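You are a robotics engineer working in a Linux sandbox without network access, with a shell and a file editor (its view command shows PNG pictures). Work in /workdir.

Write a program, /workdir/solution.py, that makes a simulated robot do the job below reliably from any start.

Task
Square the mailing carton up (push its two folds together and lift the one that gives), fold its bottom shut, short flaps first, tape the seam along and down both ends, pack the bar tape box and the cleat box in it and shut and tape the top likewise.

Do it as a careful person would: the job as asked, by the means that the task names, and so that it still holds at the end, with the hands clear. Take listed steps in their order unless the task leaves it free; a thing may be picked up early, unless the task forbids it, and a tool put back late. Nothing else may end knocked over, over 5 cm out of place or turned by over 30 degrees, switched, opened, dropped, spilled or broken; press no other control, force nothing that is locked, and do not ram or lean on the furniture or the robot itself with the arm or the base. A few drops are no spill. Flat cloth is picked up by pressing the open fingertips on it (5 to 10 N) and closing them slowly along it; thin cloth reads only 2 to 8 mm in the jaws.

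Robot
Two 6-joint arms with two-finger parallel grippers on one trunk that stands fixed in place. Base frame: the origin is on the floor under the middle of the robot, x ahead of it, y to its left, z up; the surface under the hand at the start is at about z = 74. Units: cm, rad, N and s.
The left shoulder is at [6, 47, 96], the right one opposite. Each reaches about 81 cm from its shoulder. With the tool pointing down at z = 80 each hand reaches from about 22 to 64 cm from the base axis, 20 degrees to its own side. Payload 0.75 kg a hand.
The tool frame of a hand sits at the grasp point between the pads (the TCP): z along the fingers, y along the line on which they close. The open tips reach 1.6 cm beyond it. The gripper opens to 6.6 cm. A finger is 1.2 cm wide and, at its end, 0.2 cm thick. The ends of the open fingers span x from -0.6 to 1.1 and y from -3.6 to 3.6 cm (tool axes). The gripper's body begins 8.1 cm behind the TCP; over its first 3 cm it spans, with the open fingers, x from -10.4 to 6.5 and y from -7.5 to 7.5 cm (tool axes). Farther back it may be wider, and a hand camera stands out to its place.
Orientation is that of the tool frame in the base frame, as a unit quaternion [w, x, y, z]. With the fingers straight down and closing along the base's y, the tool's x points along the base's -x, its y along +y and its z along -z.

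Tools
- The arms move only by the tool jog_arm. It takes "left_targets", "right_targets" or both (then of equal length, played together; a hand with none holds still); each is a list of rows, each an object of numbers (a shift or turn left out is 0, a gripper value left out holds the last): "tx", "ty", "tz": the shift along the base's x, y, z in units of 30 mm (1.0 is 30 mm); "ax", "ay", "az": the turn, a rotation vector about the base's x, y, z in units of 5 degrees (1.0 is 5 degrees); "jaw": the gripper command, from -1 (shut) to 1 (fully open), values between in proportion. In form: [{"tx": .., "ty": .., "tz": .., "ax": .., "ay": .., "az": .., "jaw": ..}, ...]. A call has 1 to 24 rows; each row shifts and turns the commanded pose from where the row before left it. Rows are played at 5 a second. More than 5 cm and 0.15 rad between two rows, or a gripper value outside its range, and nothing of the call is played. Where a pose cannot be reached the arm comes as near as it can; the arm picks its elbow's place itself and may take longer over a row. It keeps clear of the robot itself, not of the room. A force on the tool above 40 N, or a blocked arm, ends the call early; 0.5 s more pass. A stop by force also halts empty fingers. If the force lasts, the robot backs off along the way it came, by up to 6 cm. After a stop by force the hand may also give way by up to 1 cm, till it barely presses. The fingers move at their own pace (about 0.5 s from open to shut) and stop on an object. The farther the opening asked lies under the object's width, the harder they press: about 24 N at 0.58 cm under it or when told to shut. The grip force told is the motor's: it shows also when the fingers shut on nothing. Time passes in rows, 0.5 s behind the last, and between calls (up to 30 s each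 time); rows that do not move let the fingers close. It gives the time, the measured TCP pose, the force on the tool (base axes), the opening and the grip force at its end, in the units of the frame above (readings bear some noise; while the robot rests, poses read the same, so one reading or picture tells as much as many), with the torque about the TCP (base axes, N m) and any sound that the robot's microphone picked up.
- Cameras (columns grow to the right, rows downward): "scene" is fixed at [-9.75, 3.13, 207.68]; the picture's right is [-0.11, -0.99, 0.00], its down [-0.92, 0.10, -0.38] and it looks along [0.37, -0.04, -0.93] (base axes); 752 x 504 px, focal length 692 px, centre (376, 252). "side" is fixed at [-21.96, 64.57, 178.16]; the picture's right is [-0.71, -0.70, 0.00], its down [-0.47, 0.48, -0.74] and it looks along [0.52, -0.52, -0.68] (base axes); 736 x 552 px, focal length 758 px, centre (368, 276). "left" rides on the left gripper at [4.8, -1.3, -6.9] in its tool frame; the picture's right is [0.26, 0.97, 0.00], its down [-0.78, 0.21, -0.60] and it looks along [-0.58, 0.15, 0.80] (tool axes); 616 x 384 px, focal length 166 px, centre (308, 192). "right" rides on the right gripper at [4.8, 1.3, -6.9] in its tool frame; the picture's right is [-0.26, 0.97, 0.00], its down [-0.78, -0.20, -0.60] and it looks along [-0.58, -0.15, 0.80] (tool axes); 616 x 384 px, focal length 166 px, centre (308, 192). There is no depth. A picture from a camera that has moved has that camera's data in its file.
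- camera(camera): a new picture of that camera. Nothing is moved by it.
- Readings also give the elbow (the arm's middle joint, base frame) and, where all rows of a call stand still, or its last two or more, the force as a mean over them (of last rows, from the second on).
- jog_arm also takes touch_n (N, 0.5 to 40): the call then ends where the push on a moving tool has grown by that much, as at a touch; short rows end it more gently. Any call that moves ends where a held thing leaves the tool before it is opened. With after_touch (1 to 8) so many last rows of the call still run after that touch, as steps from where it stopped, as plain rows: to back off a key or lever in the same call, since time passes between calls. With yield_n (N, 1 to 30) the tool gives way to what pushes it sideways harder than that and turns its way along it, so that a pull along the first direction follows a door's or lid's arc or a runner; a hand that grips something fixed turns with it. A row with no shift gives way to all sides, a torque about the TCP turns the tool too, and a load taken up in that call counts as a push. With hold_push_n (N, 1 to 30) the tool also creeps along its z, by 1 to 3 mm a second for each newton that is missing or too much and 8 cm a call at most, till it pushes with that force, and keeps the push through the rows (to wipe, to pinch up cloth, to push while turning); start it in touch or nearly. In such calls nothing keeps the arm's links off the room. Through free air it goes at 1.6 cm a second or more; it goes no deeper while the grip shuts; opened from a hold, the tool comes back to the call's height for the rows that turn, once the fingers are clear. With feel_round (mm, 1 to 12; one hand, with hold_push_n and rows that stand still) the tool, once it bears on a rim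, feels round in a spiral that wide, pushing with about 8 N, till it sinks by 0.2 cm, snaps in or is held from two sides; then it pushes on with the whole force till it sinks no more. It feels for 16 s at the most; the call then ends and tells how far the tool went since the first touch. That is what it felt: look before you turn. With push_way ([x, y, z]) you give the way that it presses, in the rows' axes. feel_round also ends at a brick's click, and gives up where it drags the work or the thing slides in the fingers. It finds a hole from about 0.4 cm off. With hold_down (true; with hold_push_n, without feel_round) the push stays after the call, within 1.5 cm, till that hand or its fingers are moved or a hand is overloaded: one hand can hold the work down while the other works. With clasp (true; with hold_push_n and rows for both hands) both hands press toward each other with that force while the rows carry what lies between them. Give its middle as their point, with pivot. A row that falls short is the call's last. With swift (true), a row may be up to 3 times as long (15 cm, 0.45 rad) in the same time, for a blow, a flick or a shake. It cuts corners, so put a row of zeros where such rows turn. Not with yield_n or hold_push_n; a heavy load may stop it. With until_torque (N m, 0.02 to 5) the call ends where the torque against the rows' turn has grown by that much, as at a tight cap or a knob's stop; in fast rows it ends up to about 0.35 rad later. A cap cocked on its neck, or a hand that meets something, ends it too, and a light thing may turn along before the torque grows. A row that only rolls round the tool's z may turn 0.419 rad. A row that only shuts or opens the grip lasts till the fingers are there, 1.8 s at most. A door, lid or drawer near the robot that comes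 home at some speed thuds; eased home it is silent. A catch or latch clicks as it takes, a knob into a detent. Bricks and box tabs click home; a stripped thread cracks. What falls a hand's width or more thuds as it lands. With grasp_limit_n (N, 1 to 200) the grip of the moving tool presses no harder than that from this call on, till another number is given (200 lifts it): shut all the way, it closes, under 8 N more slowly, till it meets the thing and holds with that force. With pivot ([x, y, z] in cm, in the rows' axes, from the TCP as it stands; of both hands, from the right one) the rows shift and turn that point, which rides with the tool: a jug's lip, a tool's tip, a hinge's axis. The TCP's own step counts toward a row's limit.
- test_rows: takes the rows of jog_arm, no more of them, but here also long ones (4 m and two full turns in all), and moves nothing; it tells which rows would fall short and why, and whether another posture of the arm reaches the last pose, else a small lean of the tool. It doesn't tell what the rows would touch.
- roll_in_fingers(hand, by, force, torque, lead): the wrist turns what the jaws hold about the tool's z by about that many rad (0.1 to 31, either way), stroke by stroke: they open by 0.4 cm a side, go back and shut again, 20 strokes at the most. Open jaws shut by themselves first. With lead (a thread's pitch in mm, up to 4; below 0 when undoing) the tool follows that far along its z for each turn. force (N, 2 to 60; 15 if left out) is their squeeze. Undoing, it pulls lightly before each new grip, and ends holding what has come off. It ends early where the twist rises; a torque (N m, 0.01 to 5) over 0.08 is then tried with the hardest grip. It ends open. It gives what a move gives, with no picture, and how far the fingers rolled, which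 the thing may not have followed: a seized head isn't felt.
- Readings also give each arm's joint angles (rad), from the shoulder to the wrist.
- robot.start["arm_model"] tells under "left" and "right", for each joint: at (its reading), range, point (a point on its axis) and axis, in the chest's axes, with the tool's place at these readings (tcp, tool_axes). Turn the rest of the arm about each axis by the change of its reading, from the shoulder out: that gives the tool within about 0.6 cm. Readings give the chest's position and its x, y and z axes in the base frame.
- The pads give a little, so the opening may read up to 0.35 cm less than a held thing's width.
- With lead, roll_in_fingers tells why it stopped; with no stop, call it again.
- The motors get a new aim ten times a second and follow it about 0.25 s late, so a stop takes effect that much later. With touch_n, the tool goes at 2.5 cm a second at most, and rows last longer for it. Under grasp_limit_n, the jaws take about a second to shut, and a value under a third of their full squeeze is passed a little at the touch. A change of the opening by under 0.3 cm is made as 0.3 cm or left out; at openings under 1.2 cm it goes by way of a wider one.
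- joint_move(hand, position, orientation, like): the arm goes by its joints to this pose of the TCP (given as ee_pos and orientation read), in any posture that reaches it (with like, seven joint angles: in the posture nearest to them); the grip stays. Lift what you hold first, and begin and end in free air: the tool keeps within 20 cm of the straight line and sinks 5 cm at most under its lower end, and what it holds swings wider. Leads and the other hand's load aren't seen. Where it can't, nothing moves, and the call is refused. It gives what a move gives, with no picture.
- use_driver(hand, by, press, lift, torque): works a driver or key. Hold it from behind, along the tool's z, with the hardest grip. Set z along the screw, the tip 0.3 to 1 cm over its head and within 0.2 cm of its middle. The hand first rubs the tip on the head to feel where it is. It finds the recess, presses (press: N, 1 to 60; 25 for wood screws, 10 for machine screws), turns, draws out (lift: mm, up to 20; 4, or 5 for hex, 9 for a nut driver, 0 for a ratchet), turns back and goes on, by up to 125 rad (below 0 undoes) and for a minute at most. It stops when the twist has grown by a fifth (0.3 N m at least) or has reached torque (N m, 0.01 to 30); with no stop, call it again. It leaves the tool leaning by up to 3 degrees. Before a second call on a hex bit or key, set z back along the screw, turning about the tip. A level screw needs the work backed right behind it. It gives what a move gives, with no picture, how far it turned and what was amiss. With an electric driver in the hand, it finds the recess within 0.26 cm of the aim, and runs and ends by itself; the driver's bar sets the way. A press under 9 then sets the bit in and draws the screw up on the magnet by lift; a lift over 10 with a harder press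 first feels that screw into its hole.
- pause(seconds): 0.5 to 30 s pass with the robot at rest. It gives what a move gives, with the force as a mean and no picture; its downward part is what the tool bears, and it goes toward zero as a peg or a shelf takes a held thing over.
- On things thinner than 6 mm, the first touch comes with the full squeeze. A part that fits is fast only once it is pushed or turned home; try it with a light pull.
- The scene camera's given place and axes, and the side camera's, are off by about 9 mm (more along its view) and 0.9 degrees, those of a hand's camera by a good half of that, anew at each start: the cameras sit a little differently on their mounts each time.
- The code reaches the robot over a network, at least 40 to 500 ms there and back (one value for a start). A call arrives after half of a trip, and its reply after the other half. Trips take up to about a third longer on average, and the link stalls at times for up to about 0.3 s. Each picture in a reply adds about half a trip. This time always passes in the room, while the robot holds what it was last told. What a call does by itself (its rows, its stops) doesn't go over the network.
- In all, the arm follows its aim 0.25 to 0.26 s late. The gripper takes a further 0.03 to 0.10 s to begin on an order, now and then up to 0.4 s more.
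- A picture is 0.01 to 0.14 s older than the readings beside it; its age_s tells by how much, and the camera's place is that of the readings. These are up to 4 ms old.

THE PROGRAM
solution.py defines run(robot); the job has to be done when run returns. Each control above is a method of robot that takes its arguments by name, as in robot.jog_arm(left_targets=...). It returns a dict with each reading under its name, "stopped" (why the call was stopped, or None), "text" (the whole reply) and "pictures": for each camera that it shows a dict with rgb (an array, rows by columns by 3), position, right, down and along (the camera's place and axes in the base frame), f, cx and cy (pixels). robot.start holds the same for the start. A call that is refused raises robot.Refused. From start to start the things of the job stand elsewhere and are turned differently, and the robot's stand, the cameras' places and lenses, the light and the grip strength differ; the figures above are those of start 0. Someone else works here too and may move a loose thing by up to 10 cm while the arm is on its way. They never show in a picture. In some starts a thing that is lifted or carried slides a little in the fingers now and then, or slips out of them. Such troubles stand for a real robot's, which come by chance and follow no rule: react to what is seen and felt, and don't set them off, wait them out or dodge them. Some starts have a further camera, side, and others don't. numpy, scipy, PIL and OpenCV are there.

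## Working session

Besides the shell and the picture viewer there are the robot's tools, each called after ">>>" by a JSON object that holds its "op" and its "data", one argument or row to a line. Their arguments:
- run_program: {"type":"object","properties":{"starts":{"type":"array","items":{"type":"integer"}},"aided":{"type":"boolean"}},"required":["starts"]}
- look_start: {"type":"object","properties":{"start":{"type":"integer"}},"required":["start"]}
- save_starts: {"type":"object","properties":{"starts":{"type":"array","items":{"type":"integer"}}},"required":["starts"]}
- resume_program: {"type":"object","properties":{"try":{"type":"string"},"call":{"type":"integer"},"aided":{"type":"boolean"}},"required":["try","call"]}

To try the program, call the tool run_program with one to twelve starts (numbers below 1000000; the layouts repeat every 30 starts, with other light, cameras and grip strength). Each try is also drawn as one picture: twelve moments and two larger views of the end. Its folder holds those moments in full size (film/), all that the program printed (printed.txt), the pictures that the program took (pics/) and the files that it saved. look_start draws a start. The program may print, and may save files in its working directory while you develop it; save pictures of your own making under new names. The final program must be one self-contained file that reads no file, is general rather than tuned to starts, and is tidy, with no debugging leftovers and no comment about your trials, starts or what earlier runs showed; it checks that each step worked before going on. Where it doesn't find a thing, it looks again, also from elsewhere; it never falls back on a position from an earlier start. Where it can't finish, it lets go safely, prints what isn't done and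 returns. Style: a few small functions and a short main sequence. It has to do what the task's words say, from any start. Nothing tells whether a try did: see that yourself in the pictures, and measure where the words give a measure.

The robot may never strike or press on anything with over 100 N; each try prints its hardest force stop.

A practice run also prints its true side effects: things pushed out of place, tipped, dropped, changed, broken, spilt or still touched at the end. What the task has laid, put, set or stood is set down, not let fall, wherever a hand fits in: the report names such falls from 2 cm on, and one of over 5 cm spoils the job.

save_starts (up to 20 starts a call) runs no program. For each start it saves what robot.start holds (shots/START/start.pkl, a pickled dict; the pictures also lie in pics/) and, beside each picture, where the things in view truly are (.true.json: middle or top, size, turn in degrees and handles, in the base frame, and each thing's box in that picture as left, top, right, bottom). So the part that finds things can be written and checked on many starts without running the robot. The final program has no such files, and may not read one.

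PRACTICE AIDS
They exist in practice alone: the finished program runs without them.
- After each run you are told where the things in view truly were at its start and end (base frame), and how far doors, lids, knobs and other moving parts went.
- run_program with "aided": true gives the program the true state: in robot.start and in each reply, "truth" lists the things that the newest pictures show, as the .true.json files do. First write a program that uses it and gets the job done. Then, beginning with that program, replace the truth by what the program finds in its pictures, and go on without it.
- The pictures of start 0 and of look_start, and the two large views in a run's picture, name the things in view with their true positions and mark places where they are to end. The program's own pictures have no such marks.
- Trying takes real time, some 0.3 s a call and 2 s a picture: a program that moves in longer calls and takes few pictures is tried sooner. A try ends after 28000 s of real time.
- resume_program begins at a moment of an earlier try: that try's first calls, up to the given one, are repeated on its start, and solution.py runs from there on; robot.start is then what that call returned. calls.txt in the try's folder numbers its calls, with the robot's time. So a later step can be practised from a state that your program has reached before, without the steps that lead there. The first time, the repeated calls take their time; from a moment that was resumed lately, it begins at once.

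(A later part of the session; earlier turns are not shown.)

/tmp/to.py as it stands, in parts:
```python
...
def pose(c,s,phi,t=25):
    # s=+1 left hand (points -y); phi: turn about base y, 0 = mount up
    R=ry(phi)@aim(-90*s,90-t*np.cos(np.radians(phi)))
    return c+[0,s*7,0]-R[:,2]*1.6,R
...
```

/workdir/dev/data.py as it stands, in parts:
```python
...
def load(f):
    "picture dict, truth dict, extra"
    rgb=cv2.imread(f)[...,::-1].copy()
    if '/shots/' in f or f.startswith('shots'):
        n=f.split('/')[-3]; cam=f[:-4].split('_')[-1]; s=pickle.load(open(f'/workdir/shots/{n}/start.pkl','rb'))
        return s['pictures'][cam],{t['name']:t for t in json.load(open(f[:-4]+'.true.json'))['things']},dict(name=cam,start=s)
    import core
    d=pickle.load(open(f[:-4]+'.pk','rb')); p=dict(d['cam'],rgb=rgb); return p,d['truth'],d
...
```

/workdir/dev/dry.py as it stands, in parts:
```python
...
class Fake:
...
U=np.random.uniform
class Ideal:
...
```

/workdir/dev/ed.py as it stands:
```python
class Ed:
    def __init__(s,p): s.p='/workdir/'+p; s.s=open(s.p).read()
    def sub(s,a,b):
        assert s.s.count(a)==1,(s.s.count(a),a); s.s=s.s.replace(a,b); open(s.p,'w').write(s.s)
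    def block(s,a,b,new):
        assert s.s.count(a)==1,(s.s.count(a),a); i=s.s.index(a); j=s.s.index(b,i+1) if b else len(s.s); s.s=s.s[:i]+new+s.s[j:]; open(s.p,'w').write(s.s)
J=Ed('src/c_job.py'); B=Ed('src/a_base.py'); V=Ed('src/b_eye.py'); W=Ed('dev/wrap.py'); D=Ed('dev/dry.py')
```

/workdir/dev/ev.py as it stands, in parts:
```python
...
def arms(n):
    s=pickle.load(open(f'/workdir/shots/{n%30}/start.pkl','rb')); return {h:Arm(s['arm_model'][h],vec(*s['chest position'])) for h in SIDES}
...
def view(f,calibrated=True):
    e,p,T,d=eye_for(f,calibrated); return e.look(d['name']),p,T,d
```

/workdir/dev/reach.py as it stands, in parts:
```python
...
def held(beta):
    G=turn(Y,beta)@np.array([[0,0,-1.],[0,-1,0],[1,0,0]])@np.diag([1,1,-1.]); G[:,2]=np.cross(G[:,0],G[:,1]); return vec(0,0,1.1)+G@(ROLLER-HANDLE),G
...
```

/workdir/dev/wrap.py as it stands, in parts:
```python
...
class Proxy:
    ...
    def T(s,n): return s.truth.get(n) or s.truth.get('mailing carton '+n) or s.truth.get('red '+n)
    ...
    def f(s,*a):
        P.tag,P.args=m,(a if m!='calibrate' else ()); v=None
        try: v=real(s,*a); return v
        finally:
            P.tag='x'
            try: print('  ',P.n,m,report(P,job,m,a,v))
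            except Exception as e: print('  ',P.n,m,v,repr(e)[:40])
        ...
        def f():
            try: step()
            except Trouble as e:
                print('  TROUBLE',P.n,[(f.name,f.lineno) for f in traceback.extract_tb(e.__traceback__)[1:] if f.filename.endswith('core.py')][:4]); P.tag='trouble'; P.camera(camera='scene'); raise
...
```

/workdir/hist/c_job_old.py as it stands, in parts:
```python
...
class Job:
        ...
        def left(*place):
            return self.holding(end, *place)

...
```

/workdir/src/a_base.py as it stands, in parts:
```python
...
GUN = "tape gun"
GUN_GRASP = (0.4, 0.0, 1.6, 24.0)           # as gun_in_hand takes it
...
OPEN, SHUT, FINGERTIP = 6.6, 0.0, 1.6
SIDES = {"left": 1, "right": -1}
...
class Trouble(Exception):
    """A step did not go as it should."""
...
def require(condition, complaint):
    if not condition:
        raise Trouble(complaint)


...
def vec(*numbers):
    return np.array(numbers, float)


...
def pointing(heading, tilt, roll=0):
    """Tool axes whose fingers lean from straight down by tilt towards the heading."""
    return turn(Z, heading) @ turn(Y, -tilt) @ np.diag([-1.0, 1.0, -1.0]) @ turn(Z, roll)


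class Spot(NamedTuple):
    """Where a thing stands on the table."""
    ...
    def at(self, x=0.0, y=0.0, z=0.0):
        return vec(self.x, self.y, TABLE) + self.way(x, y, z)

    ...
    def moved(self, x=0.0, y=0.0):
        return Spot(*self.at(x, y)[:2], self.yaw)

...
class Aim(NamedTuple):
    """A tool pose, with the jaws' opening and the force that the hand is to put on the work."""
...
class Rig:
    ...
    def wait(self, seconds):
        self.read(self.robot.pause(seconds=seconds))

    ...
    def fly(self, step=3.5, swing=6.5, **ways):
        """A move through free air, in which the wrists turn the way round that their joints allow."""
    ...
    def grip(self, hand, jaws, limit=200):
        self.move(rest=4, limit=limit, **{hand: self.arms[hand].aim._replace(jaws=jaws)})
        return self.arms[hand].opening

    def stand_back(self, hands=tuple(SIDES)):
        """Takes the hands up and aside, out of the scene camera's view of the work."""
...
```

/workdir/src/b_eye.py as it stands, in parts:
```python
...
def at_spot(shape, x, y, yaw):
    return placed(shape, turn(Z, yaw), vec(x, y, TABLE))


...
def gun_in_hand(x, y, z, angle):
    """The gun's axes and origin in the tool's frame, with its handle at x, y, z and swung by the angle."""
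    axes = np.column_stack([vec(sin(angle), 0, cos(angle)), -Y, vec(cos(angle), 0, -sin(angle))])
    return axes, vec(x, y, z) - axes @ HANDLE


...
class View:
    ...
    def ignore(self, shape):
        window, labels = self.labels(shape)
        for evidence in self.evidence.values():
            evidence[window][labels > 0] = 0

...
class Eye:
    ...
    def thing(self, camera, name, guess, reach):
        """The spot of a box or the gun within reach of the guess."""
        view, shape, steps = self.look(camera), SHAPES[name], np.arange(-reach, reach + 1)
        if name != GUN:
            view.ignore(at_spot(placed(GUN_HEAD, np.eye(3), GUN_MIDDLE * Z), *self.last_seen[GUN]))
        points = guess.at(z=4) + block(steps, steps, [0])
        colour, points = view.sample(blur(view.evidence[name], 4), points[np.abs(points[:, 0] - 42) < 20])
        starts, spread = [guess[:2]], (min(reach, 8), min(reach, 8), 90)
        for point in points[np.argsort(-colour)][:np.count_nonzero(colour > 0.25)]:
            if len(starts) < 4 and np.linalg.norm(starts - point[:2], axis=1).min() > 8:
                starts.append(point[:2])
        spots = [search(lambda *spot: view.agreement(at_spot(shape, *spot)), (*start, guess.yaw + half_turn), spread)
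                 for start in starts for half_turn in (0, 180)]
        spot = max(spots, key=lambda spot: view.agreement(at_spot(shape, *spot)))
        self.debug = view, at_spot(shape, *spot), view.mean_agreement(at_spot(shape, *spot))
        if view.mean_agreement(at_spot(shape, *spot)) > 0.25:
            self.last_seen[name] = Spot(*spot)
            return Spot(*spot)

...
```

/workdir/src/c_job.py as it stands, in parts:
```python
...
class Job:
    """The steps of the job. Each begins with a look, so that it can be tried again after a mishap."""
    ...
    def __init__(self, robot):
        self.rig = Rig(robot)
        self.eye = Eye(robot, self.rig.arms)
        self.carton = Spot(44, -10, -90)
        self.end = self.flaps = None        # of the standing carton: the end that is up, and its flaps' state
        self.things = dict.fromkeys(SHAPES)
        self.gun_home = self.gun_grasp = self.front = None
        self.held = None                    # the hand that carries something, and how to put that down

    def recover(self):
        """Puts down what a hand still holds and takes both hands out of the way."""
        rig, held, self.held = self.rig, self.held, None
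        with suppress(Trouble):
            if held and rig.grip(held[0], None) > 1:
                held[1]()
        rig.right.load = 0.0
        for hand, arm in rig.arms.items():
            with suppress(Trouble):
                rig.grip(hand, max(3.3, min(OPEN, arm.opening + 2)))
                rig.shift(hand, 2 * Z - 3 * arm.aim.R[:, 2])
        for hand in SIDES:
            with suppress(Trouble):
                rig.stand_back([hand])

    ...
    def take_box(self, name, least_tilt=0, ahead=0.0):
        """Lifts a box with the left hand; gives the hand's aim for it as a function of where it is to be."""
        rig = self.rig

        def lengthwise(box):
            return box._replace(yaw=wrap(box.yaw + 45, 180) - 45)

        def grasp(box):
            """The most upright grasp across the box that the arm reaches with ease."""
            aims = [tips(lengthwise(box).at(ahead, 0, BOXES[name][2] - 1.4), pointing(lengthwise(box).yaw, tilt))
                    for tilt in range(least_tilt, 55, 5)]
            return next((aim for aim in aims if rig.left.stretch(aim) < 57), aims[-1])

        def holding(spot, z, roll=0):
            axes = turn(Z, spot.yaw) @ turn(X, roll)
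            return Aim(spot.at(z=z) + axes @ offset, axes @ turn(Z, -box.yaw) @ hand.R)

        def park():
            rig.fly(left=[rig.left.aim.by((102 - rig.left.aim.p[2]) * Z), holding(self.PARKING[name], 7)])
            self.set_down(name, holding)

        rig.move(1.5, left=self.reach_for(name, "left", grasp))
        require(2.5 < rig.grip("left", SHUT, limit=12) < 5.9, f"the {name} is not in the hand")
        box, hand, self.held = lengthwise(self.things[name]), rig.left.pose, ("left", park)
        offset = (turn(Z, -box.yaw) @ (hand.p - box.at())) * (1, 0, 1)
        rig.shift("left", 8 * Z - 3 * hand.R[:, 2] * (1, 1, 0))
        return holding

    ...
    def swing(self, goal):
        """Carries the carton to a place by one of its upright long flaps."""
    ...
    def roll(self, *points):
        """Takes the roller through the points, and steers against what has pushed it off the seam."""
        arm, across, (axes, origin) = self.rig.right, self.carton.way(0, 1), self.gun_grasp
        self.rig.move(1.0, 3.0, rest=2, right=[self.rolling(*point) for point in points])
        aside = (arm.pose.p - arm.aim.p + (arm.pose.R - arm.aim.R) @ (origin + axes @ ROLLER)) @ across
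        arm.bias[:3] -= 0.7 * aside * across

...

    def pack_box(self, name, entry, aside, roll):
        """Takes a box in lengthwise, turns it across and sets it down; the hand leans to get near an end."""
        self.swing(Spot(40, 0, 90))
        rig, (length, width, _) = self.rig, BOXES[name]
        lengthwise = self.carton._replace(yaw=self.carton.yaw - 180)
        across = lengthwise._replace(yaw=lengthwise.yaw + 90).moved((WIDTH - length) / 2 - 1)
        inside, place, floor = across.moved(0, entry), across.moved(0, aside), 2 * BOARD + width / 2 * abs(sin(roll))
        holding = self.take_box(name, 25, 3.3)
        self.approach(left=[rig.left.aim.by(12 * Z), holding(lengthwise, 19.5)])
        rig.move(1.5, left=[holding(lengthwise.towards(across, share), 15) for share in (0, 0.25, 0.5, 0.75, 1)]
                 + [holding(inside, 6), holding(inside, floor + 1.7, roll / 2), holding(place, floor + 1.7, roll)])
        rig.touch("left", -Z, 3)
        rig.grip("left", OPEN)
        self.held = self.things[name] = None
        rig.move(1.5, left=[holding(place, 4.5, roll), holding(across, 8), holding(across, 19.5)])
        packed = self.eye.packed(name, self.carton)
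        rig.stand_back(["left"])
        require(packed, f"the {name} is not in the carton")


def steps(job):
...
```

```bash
            pickle.dump(dict(n=P.n,truth=P.truth,job={k:v for k,v in job.__dict__.items() if k not in('rig','eye')},eye={k:v for k,v in job.eye.__dict__.items() if k not in('robot','arms','debug')},arms={h:dict(a.__dict__) for h,a in job.rig.arms.items()}),open(f'ck_{name}.pkl','wb')); open(f'ck_{name}.n','w').write(str(P.n))
            if name==cfg.get('to'): break
            print('==',name,P.n,'t',P.last.get('time_s'),'real %.0f'%(time.time()-t0))
            if not attempt(job,name,traced(step),int(cfg.get('tries',2))): print('GIVE UP'); break
    except Exception: traceback.print_exc(file=sys.stdout)
    print('end',P.n,'real %.0f'%(time.time()-t0))
E
dev/build; python3 -c "
import sys; sys.path.insert(0,'dev'); import wrap"; cat dev/dry.py
```

```text
#!/usr/bin/env python3
"kinematic dry run of the core: dry.py [start]"
import sys,os,pickle,json,glob; sys.path.insert(0,'/workdir/dev'); os.system('/workdir/dev/build')
import numpy as np,core
from core import *
np.set_printoptions(precision=2,suppress=True,linewidth=200)
class Fake:
    Refused=KeyError
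    def __init__(s,n): s.start=pickle.load(open(f'/workdir/shots/{n}/start.pkl','rb')); s.r=dict(s.start); s.n=0; s.rows=0
    def jog_arm(s,**kw):
        r=s.r; s.n+=1
        for h,a in s.job.rig.arms.items():
            if h+'_targets' not in kw: continue
            p,R=a.command[:2]; q=a.q; s.rows+=len(kw[h+'_targets'])/(len([k for k in kw if 'targets' in k]))
            for w in kw[h+'_targets']:
                d=vec(*[w[k] for k in('tx','ty','tz')])*3; t=np.radians(vec(*[w[k] for k in('ax','ay','az')])*5)
                if np.linalg.norm(d)>5 or np.linalg.norm(t)>0.15: print('ROW TOO LONG',where(),d,t)
                p=p+d; R=exp(t)@R; q0=q; q,e=a.inverse(Aim(p,R),q)
                m=np.minimum(q-a.limits[:,0],a.limits[:,1]-q)
                if e>0.3 or m[[0,1,3,4,5]].min()<0.04 or q[2]<0.25 or q[4]<0.17 or np.abs(q-q0).max()>0.6: s.warn[(where(),h)]=(p,q,round(e,1),round(np.abs(q-q0).max(),1))
            x=Rotation.from_matrix(R).as_quat(); r[h+'_ee_pos']=p; r[h+'_orientation']=[x[3],*x[:3]]; r[h+'_joint angles']=np.insert(q,2,0)
            if '-v' in sys.argv: print(where(),h[0],p,q)
        return r
    def pause(s,**k): return s.r
def where():
    import traceback
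    f=[f for f in traceback.extract_stack() if f.filename.endswith('core.py') and f.name not in('fly','shift','grip','move','stand_back','roll','play','require')][-1]; return f'{f.name}:{f.lineno}'
U=np.random.uniform
class Ideal:
    def __init__(s,n,job):
        s.job=job; s.T={t['name']:t for k in (0,n) for f in glob.glob(f'/workdir/shots/{k}/pics/*.true.json') for t in json.load(open(f))['things']}; s.n=n
    def spot(s,n): t=s.T[n]; return Spot(*t['centre'][:2],t['yaw'])
    def survey(s):
        import wrap as W
        return W.FRONT.get(s.n,22),s.spot('mailing carton').moved(7),s.spot('red tape gun'),{n:s.spot(n) for n in BOXES}
    def box(s,n,g): return g
    def tips(s,*a): pass
    k=0
    def lying(s,g):
        s.k+=1; return (g.moved(-7,1.5) if s.k==1 else Spot(g.x+U(-.7,.7),g.y+U(0,1.5),g.yaw+U(-4,4))),(2,12,85,90)[s.k-1]
    def flat(s,g): return Spot(g.x+U(-1,1),g.y+U(-1,1),g.yaw+U(-5,5))
    def standing(s,g,*a): return Spot(g.x+U(-1.7,1.7),g.y+U(-1.7,1.7),g.yaw+U(-6,6))
    shut=standing
    def held_gun(s,pose,*a):
        G=turn(Y,24)@np.array([[0,0,-1.],[0,-1,0],[1,0,0]])@np.diag([1,1,-1.]); G[:,2]=np.cross(G[:,0],G[:,1]); return vec(0,0,1.1)+G@(ROLLER-HANDLE),G
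    def __getattr__(s,m): return lambda g,*a: g
def req(c,t):
    if not c and 'reach' in t: raise Trouble(t)
core.require=req
for n in [int(a) for a in sys.argv[1:] if a[0]!='-'] or [0]:
    np.random.seed(n); n%=30; F=Fake(n); F.warn={}; job=F.job=Job(F); job.eye=Ideal(n,job)
    job.rig.touch=lambda h,way,reach,*a:job.rig.arms[h].pose.p+way*1.5
    job.meet_wall=lambda end,x,z,p:(job.rig.move(1.0,3.0,right=job.rolling(end,x,z,p)),x-np.sign(x)*4)[1]
    def patch(name,f):
        g=getattr(job,name)
        def h(goal): g(goal); job.carton=f(goal)
        setattr(job,name,h)
    patch('slide_flat',lambda g:g._replace(yaw=job.carton.yaw)); patch('turn_flat',lambda g:g._replace(yaw=job.carton.yaw+np.clip(g.yaw-job.carton.yaw,-42,42)))
    for name,step in steps(job):
        try: step()
        except Trouble as e:
            import traceback; print(n,'TROUBLE',name,e,[(f.name,f.lineno) for f in traceback.extract_tb(e.__traceback__)[1:]]); break
    for k,v in F.warn.items(): print(n,'warn',k,*v)
    print(n,'dry done',F.n,'calls',int(F.rows),'rows')
```

```bash
cd /workdir; PYTHONPATH=dev python3 - <<'E'
from ed import *
J.sub('''            if held and rig.grip(held[0], None) > 1:
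''','''            rig.wait(1)
            if held and rig.arms[held[0]].opening > 1:
''')
J.sub('''        box, hand, self.held = lengthwise(self.things[name]), rig.left.pose, ("left", park)
''','''        box, hand = lengthwise(self.things[name]), rig.left.pose
        self.held, self.things[name] = ("left", park), None
''')
J.sub('''    def pack_box(self, name, entry, aside, roll):''','''    def holds(self, name):
        self.rig.fly(left=Aim(self.carton.at(z=23) + vec(-2, 2, 0), pointing(-55, 22), OPEN))
        packed = self.eye.packed(name, self.carton)
        self.rig.stand_back(["left"])
        return packed

    def pack_box(self, name, entry, aside, roll):''')
J.sub('''        self.swing(Spot(40, 0, 90))
''','''        self.swing(Spot(40, 0, 90))
        if not self.things[name] and self.holds(name):
            return
''')
J.sub("        self.held = self.things[name] = None\n","        self.held = None\n")
J.sub('''        packed = self.eye.packed(name, self.carton)
        rig.stand_back(["left"])
        require(packed, f"the {name} is not in the carton")''','''        require(self.holds(name), f"the {name} is not in the carton")''')
V.sub('''*self.last_seen[GUN]))
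''','''*self.last_seen[GUN]))
        carton, spot = self.last_seen["carton"]
        if carton[0][1][:, 2].max() > 10:
            view.ignore(at_spot(carton, *spot))
''')
D.block("class Ideal:",None,'''class Ideal:
    def __init__(s,n,job):
        s.job=job; s.T={t['name']:t for k in (0,n) for f in glob.glob(f'/workdir/shots/{k}/pics/*.true.json') for t in json.load(open(f))['things']}; s.n=n; s.errors={h:np.zeros(12) for h in SIDES}; s.k=0; s.first=set()
    def spot(s,n): t=s.T[n]; return Spot(*t['centre'][:2],t['yaw'])
    def table_front(s): return FRONT[s.n]
    def thing(s,cam,n,g,reach): return s.spot('red '+n if n==GUN else n) if reach>15 else g
    def lying(s,cam,g):
        s.k+=1; return (g.moved(-7) if s.k==1 else Spot(g.x+U(-.7,.7),g.y+U(0,1.5),g.yaw+U(-4,4))),(2,12,75,90,90)[s.k-1]
    def flat(s,cam,g,reach=0): return s.spot('mailing carton').moved(7) if reach else Spot(g.x+U(-1,1),g.y+U(-1,1),g.yaw+U(-5,5))
    def standing(s,cam,g,*a): return Spot(g.x+U(-1,1),g.y+U(-1,1),g.yaw+U(-3,3))
    def under_gun(s,g,*a): return g
    def held_gun(s): return gun_in_hand(*GUN_GRASP)
    def __getattr__(s,m): return lambda *a: True
FRONT={0: 25.75, 1: 30.5, 2: 25.25, 3: 23.125, 4: 24.75, 5: 27.4375, 6: 26.75, 7: 23.75, 8: 21.0, 9: 26.5, 10: 30.75, 11: 30.0, 12: 22, 13: 30.0, 14: 16.5, 15: 21.0, 16: 28.25, 17: 25.25, 18: 28.5, 19: 31.25, 20: 31.5, 21: 16.5, 22: 23.0, 23: 26.0, 24: 24.0, 25: 29.75, 26: 24.25, 27: 26.5, 28: 24.75, 29: 29.5}
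def req(c,t):
    if not c and 'reach' in t: raise Trouble(t)
core.require=req; W={}
for n in [int(a) for a in sys.argv[1:] if a[0]!='-'] or [0]:
    np.random.seed(n); n%=30; F=Fake(n); F.warn={}; job=F.job=Job(F); job.eye=Ideal(n,job)
    job.rig.touch=lambda h,way,reach,*a:job.rig.arms[h].pose.p+way*1.5
    job.press_on_wall=lambda x,z,p:(job.roll((x+2.5*np.sign(x),z,p),(x-np.sign(x)*5,z,p)),x-np.sign(x)*5)[1]
    def patch(name,f):
        g=getattr(job,name)
        def h(goal): g(goal); job.carton=f(goal)
        setattr(job,name,h)
    patch('slide_flat',lambda g:g._replace(yaw=job.carton.yaw)); patch('turn_flat',lambda g:g._replace(yaw=job.carton.yaw+np.clip(g.yaw-job.carton.yaw,-42,42)))
    for name,step in steps(job):
        try: step()
        except Trouble as e:
            import traceback; print(n,'TROUBLE',name,e,[(f.name,f.lineno) for f in traceback.extract_tb(e.__traceback__)[1:]]); break
    for k,v in F.warn.items(): W.setdefault(k,[]).append((n,v))
    print(n,'done',F.n,int(F.rows),end=' | ')
print()
for k,v in W.items(): print(k,[n for n,_ in v],*v[0][1])
''')
D.sub("'play','require')","'play','require','approach')")
E
time python3 dev/dry.py 0 1 2 3 9 13 16 20 21 22
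```

```text
0 done 270 3047 | 1 TROUBLE shut and tape the bottom a way is out of the arm's reach [('shut_and_tape', 1222), ('lay_strip', 1191), ('<lambda>', 49), ('roll', 1155), ('move', 267), ('rows', 204), ('req', 44)]
1 done 121 1349 | 2 TROUBLE shut and tape the bottom a way is out of the arm's reach [('shut_and_tape', 1222), ('lay_strip', 1191), ('<lambda>', 49), ('roll', 1155), ('move', 267), ('rows', 204), ('req', 44)]
2 done 129 1425 | 3 done 262 2967 | 9 done 262 2982 | 13 done 271 3073 | 16 done 283 3179 | 20 done 270 3059 | 21 done 275 3067 | 22 done 267 2998 | 
('lay_strip:1190', 'right') [1, 2, 9, 21] [ 55.5  -17.53 113.85] [ 0.42  0.83  0.06  0.35  1.84 -0.95] 0.9 0.0
('lay_strip:1196', 'left') [3, 9, 21] [38.88 -6.69 79.43] [ 0.99  0.8   1.45  0.82  0.15 -0.9 ] 0.0 0.0
('lay_strip:1191', 'right') [9, 21] [ 56.79 -18.17 107.88] [ 0.39  0.84  0.24  0.4   1.77 -1.01] 0.0 0.0
('pack_box:1277', 'left') [13] [43.67 -1.22 98.91] [ 1.03  1.    0.24 -0.39  1.68  0.98] 0.0 0.2
('take_box:850', 'left') [16] [56.96  3.27 78.59] [ 0.51  1.19  0.72  0.94  0.97 -1.52] 0.0 0.0
('take_box:851', 'left') [16] [56.96  3.27 78.59] [ 0.51  1.19  0.72  0.94  0.97 -1.52] 0.0 0.0
real	0m48.200s
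user	0m48.231s
sys	0m0.072s
```

```bash
cd /workdir && ls && wc -l src/*.py dev/*.py
```

```text
cal
dev
f.png
hist
m.png
m2.png
mont.py
pics
runs
shots
solution.py
src
start0
summ.py
z.py
   332 src/a_base.py
   369 src/b_eye.py
   612 src/c_job.py
  1313 dev/core.py
    15 dev/data.py
    62 dev/dry.py
     7 dev/ed.py
    36 dev/ev.py
    12 dev/fric.py
   190 dev/lib.py
    15 dev/mm.py
    26 dev/reach.py
    53 dev/st1.py
    23 dev/stiff.py
    16 dev/t1.py
     7 dev/t2.py
    11 dev/t3.py
    63 dev/t4.py
    43 dev/t5.py
    58 dev/t6.py
    11 dev/top.py
    24 dev/tour.py
    28 dev/vis.py
   115 dev/wrap.py
    15 dev/x1.py
  3456 total
```

```bash
cd /workdir && cat src/a_base.py
```

```text
"""Squares a flat mailing carton up, tapes its bottom, packs two boxes and tapes its top.

Units are cm, N and degrees, in the robot's base frame. In a carton's own frame x runs
along the seam, y across it and z up from the table.
"""
from contextlib import suppress
from typing import NamedTuple

import cv2
import numpy as np
from scipy.optimize import least_squares
from scipy.spatial.transform import Rotation

TABLE = 74.0
LENGTH, WIDTH, DEPTH, BOARD = 20.0, 14.0, 10.1, 0.35
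LONG_FLAP, SHORT_FLAP = 7.0, 6.6
FLAP_REACH = (12.2, 11.8)                   # from the middle of a long and a short wall to the ends of its flaps
OUTSIDE = (10.35, 7.3)                      # from the carton's middle to its outer faces
RIM = {"bottom": 17.15, "top": 10.35}       # height of the walls' upper edge with that end up
BOXES = {"bar tape box": (11.0, 5.2, 5.0), "cleat box": (9.5, 4.8, 3.0)}
GUN = "tape gun"
GUN_GRASP = (0.4, 0.0, 1.6, 24.0)           # as gun_in_hand takes it
ROLLER = np.array([14.15, -5.05, 0.0])      # in the gun's frame: x to the nose, z across it
HANDLE = np.array([-5.5, -1.73, 0.0])
GUN_WEIGHT = 4.5
GUN_MIDDLE = 2.9                            # height of that frame while the gun lies
OPEN, SHUT, FINGERTIP = 6.6, 0.0, 1.6
SIDES = {"left": 1, "right": -1}
X, Y, Z = np.eye(3)


class Trouble(Exception):
    """A step did not go as it should."""


class Slipped(Trouble):
    """Something left the fingers."""


def require(condition, complaint):
    if not condition:
        raise Trouble(complaint)


# ---------------------------------------------------------------- geometry

def vec(*numbers):
    return np.array(numbers, float)


def sin(degrees):
    return np.sin(np.radians(degrees))


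def cos(degrees):
    return np.cos(np.radians(degrees))


def wrap(angle, period=360):
    return (angle + period / 2) % period - period / 2


def exp(rotation_vector):
    return Rotation.from_rotvec(rotation_vector).as_matrix()


def log(rotation):
    return Rotation.from_matrix(rotation).as_rotvec()


def turn(axis, degrees):
    return exp(axis * np.radians(degrees))


def pointing(heading, tilt, roll=0):
    """Tool axes whose fingers lean from straight down by tilt towards the heading."""
    return turn(Z, heading) @ turn(Y, -tilt) @ np.diag([-1.0, 1.0, -1.0]) @ turn(Z, roll)


class Spot(NamedTuple):
    """Where a thing stands on the table."""
    x: float
    y: float
    yaw: float

    def at(self, x=0.0, y=0.0, z=0.0):
        return vec(self.x, self.y, TABLE) + self.way(x, y, z)

    def way(self, x=0.0, y=0.0, z=0.0):
        return turn(Z, self.yaw) @ vec(x, y, z)

    def moved(self, x=0.0, y=0.0):
        return Spot(*self.at(x, y)[:2], self.yaw)

    def towards(self, other, share):
        return Spot(*(vec(*self) + share * (vec(*other) - vec(*self))))

    def near(self, other, distance, angle=180):
        return np.hypot(self.x - other.x, self.y - other.y) < distance and abs(wrap(self.yaw - other.yaw)) <= angle


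class Aim(NamedTuple):
    """A tool pose, with the jaws' opening and the force that the hand is to put on the work."""
    p: np.ndarray
    R: np.ndarray
    jaws: float = None
    push: np.ndarray = np.zeros(3)

    def by(self, shift):
        return self._replace(p=self.p + shift)

    def twisted(self, twist):
        """The pose after a shift and a rotation vector, given as six numbers."""
        return Aim(self.p + twist[:3], exp(twist[3:]) @ self.R)


def tips(point, R, jaws=None, push=np.zeros(3), x=0.0, y=0.0):
    """The aim that brings the fingers' end, or a place x, y on it, to the point."""
    return Aim(point - R @ vec(x, y, FINGERTIP), R, jaws, push)


# ---------------------------------------------------------------- moving

class Arm:
    """One arm's kinematics, and the lead that its soft, sticking joints need."""
    JOINTS = [0, 1, 3, 4, 5, 6]
    STIFFNESS = vec(68, 200, 300, 26, 75, 22) * 100      # N cm / rad
    STICTION = vec(4.5, 9.5, 6.5, 3, 1.5, 1.5) / 1000     # rad

    def __init__(self, model, chest):
        self.rest, self.limits, points, axes = (np.array(model[key], float)[self.JOINTS]
                                                for key in ("at", "range", "point", "axis"))
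        self.points = points + chest
        self.axes = axes / np.linalg.norm(axes, axis=1, keepdims=True)
        self.tool = vec(*model["tcp"]) + chest
        self.tool_axes = Rotation.from_matrix(np.transpose(model["tool_axes"])).as_matrix()
        self.load = 0.0
        self.offsets = np.zeros(6)      # true joint angles less the read ones

    def read(self, reading, q):
        self.reading, self.q = reading, q + self.offsets
        self.jacobian = self.forward(self.q)[2]
        self.pose = reading.twisted(self.jacobian @ self.offsets)

    def forward(self, q):
        """Tool position, tool axes and Jacobian at the joint angles q."""
        R, shift, points, axes = np.eye(3), np.zeros(3), [], []
        for point, axis, joint in zip(self.points, self.axes, exp(self.axes * (q - self.rest)[:, None])):
            points.append(R @ point + shift)
            axes.append(R @ axis)
            shift, R = shift + R @ (point - joint @ point), R @ joint
        p = R @ self.tool + shift
        return p, R @ self.tool_axes, np.vstack([np.cross(axes, p - points).T, np.transpose(axes)])

    def inverse(self, aim, q):
        """Joint angles for the aim, sought from q on, and how far they leave the tool off it."""
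        weights = vec(1, 1, 1, 20, 20, 20)
        for _ in range(50):
            p, R, J = self.forward(q)
            error, J = weights * np.r_[aim.p - p, log(aim.R @ R.T)], weights[:, None] * J
            if np.linalg.norm(error) < 0.02:
                break
            step = np.linalg.solve(J.T @ J + np.eye(6), J.T @ error)
            q = np.clip(q + step * min(1, 0.3 / np.abs(step).max()), *self.limits.T)
        return q, np.linalg.norm(error)

    def posture(self, aim, q):
        """The joint angles for the aim with the wrist bent the usual way."""
        found = []
        for wrist in [q[3:]] + [(twist, 1.2, roll) for twist in (-1, 1) for roll in (-2, 0, 2)]:
            goal, error = self.inverse(aim, np.r_[q[:3], wrist])
            if error < 0.1 and goal[4] > 0:
                if np.abs(goal - q).max() < 0.7:
                    return goal
                found.append(goal)
        require(found, "a place is out of the arm's reach")
        return min(found, key=lambda g: np.abs(g - q).sum())

    def stretch(self, aim):
        """The distance from the shoulder to the wrist at this aim."""
        return np.linalg.norm(aim.p - 20 * aim.R[:, 2] - self.points[1])

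    def lead(self, aim, q, slip):
        """How far the command has to be ahead of the tool, as a shift and a rotation vector."""
        J = self.forward(q)[2]
        return J @ (self.STICTION * slip + J[:3].T @ (aim.push + self.load * Z) / self.STIFFNESS - self.offsets)

    def reset(self):
        """Takes note that the command has been set to the measured pose."""
        self.aim, self.command = self.pose, self.reading
        self.slip, self.bias = np.zeros(6), np.zeros(6)

    def anchor(self):
        """Makes the measured pose the aim, so that the next move makes up for what it is off."""
        self.aim = self.aim._replace(p=self.pose.p, R=self.pose.R, jaws=None)
        gap = np.r_[self.command.p - self.aim.p, log(self.command.R @ self.aim.R.T)]
        self.bias = gap - self.lead(self.aim, self.q, self.slip)

    def rows(self, aims):
        """One row of jog_arm for each aim, each with the state that it leaves."""
        q, slip, last = self.inverse(self.aim, self.q)[0], self.slip, self.command
        for aim in aims:
            goal, error = self.inverse(aim, q)
            require(error < 1.5, "a way is out of the arm's reach")
            q, slip = goal, np.clip(slip + (goal - q) / 0.002, -1, 1)
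            command = aim.twisted(self.lead(aim, q, slip) + self.bias)
            numbers = np.r_[(command.p - last.p) / 3, np.degrees(log(command.R @ last.R.T)) / 5]
            row = dict(zip(("tx", "ty", "tz", "ax", "ay", "az"), numbers.tolist()))
            if aim.jaws is not None:
                row["jaw"] = float(2 * aim.jaws / OPEN - 1)
            last = command
            yield row, (aim, command, slip)


def between(start, goal, share):
    return Aim(start.p + share * (goal.p - start.p), exp(share * log(goal.R @ start.R.T)) @ start.R,
               goal.jaws, start.push + share * (goal.push - start.push))


def rows_needed(start, goal, step, swing):
    shift = np.linalg.norm(goal.p - start.p) / step + np.linalg.norm(goal.push - start.push) / 3
    return int(max(1, shift + 0.99, np.linalg.norm(log(goal.R @ start.R.T)) / np.radians(swing) + 0.99))


def listed(aims):
    return aims if isinstance(aims, list) else [aims]


class Rig:
    """Both arms, moved along straight lines between aims."""

    def __init__(self, robot):
        self.robot = robot
        chest = vec(*robot.start["chest position"])
        self.arms = {hand: Arm(robot.start["arm_model"][hand], chest) for hand in SIDES}
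        self.left, self.right = self.arms["left"], self.arms["right"]
        self.read(robot.start)
        for arm in self.arms.values():
            arm.reset()

    def read(self, reply):
        for hand, arm in self.arms.items():
            w, x, y, z = reply[hand + "_orientation"]
            arm.read(Aim(vec(*reply[hand + "_ee_pos"]), Rotation.from_quat([x, y, z, w]).as_matrix()),
                     vec(*reply[hand + "_joint angles"])[Arm.JOINTS])
            arm.torque = vec(*reply[hand + "_wrist_torque"])
            arm.opening = reply[hand + "_grip_width"]

    def set_offsets(self, offsets):
        for hand, arm in self.arms.items():
            measured, arm.offsets = arm.q - arm.offsets, offsets[hand]
            arm.read(arm.reading, measured)
            arm.anchor()

    def wait(self, seconds):
        self.read(self.robot.pause(seconds=seconds))

    def move(self, step=3.0, swing=6.0, rest=0, limit=None, **ways):
        """Takes the named hands through their aims together, by at most step and swing a row."""
        ways = {hand: [self.arms[hand].aim] + listed(aims) for hand, aims in ways.items()}
        paths = {hand: [] for hand in ways}
        for i in range(1, max(map(len, ways.values()))):
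            legs = {hand: (way + way[-1:] * i)[i - 1:i + 1] for hand, way in ways.items()}
            count = max(rows_needed(*leg, step, swing) for leg in legs.values())
            for hand, leg in legs.items():
                paths[hand] += [between(*leg, (k + 1) / count) for k in range(count)]
        plans = {hand: list(self.arms[hand].rows(path + path[-1:] * rest)) for hand, path in paths.items()}
        options = {} if limit is None else {"grasp_limit_n": limit}
        while all(plans.values()):
            self.play({hand: plan[:24] for hand, plan in plans.items()}, options)
            plans = {hand: plan[24:] for hand, plan in plans.items()}

    def play(self, plans, options):
        targets = {hand + "_targets": [row for row, _ in plan] for hand, plan in plans.items()}
        try:
            reply = self.robot.jog_arm(**targets, **options)
        except self.robot.Refused as refusal:
            raise Trouble(f"a move was refused: {refusal}")
        self.read(reply)
        for hand, plan in plans.items():
            arm = self.arms[hand]
            arm.aim, arm.command, arm.slip = plan[-1][1]
        if reply["stopped"]:
            for arm in self.arms.values():
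                arm.reset()
            raise (Slipped if "left the tool" in reply["stopped"] else Trouble)(reply["stopped"])

    def fly(self, step=3.5, swing=6.5, **ways):
        """A move through free air, in which the wrists turn the way round that their joints allow."""
        paths = {hand: [] for hand in ways}
        for hand, aims in ways.items():
            arm = self.arms[hand]
            last, q = arm.aim, arm.q
            for aim in listed(aims):
                goal = arm.posture(aim, q)
                for share in (0.25, 0.5, 0.75):
                    point = between(last, aim, share)
                    if np.abs(goal - q).max() > 0.7:
                        point = point._replace(R=arm.forward(q + share * (goal - q))[1])
                    paths[hand].append(point)
                paths[hand].append(aim)
                last, q = aim, goal
        self.move(step, swing, **paths)
        for hand in ways:
            self.arms[hand].anchor()

    def shift(self, hand, by, step=2.0):
        self.move(step, **{hand: self.arms[hand].aim.by(by)._replace(jaws=None, push=np.zeros(3))})

    def touch(self, hand, way, reach):
        """Feels forward in short steps till the tool lags behind its aim, and tells where it then is."""
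        arm = self.arms[hand]
        self.shift(hand, 0.4 * way)
        arm.anchor()
        for _ in range(int(reach / 0.3)):
            self.shift(hand, 0.3 * way)
            if (arm.aim.p - arm.pose.p) @ way > 0.45:
                return arm.pose.p
        raise Trouble("the hand finds nothing where it feels")

    def grip(self, hand, jaws, limit=200):
        self.move(rest=4, limit=limit, **{hand: self.arms[hand].aim._replace(jaws=jaws)})
        return self.arms[hand].opening

    def stand_back(self, hands=tuple(SIDES)):
        """Takes the hands up and aside, out of the scene camera's view of the work."""
        ways = {}
        for hand in hands:
            aim, side = self.arms[hand].aim, SIDES[hand]
            ways[hand] = [Aim(aim.p + vec(0, 3 * side, np.clip(102 - aim.p[2], 0, 14)), aim.R),
                          Aim(vec(30, 40 * side, 103), pointing(-25 * side, 10))]
        self.fly(**ways)
```

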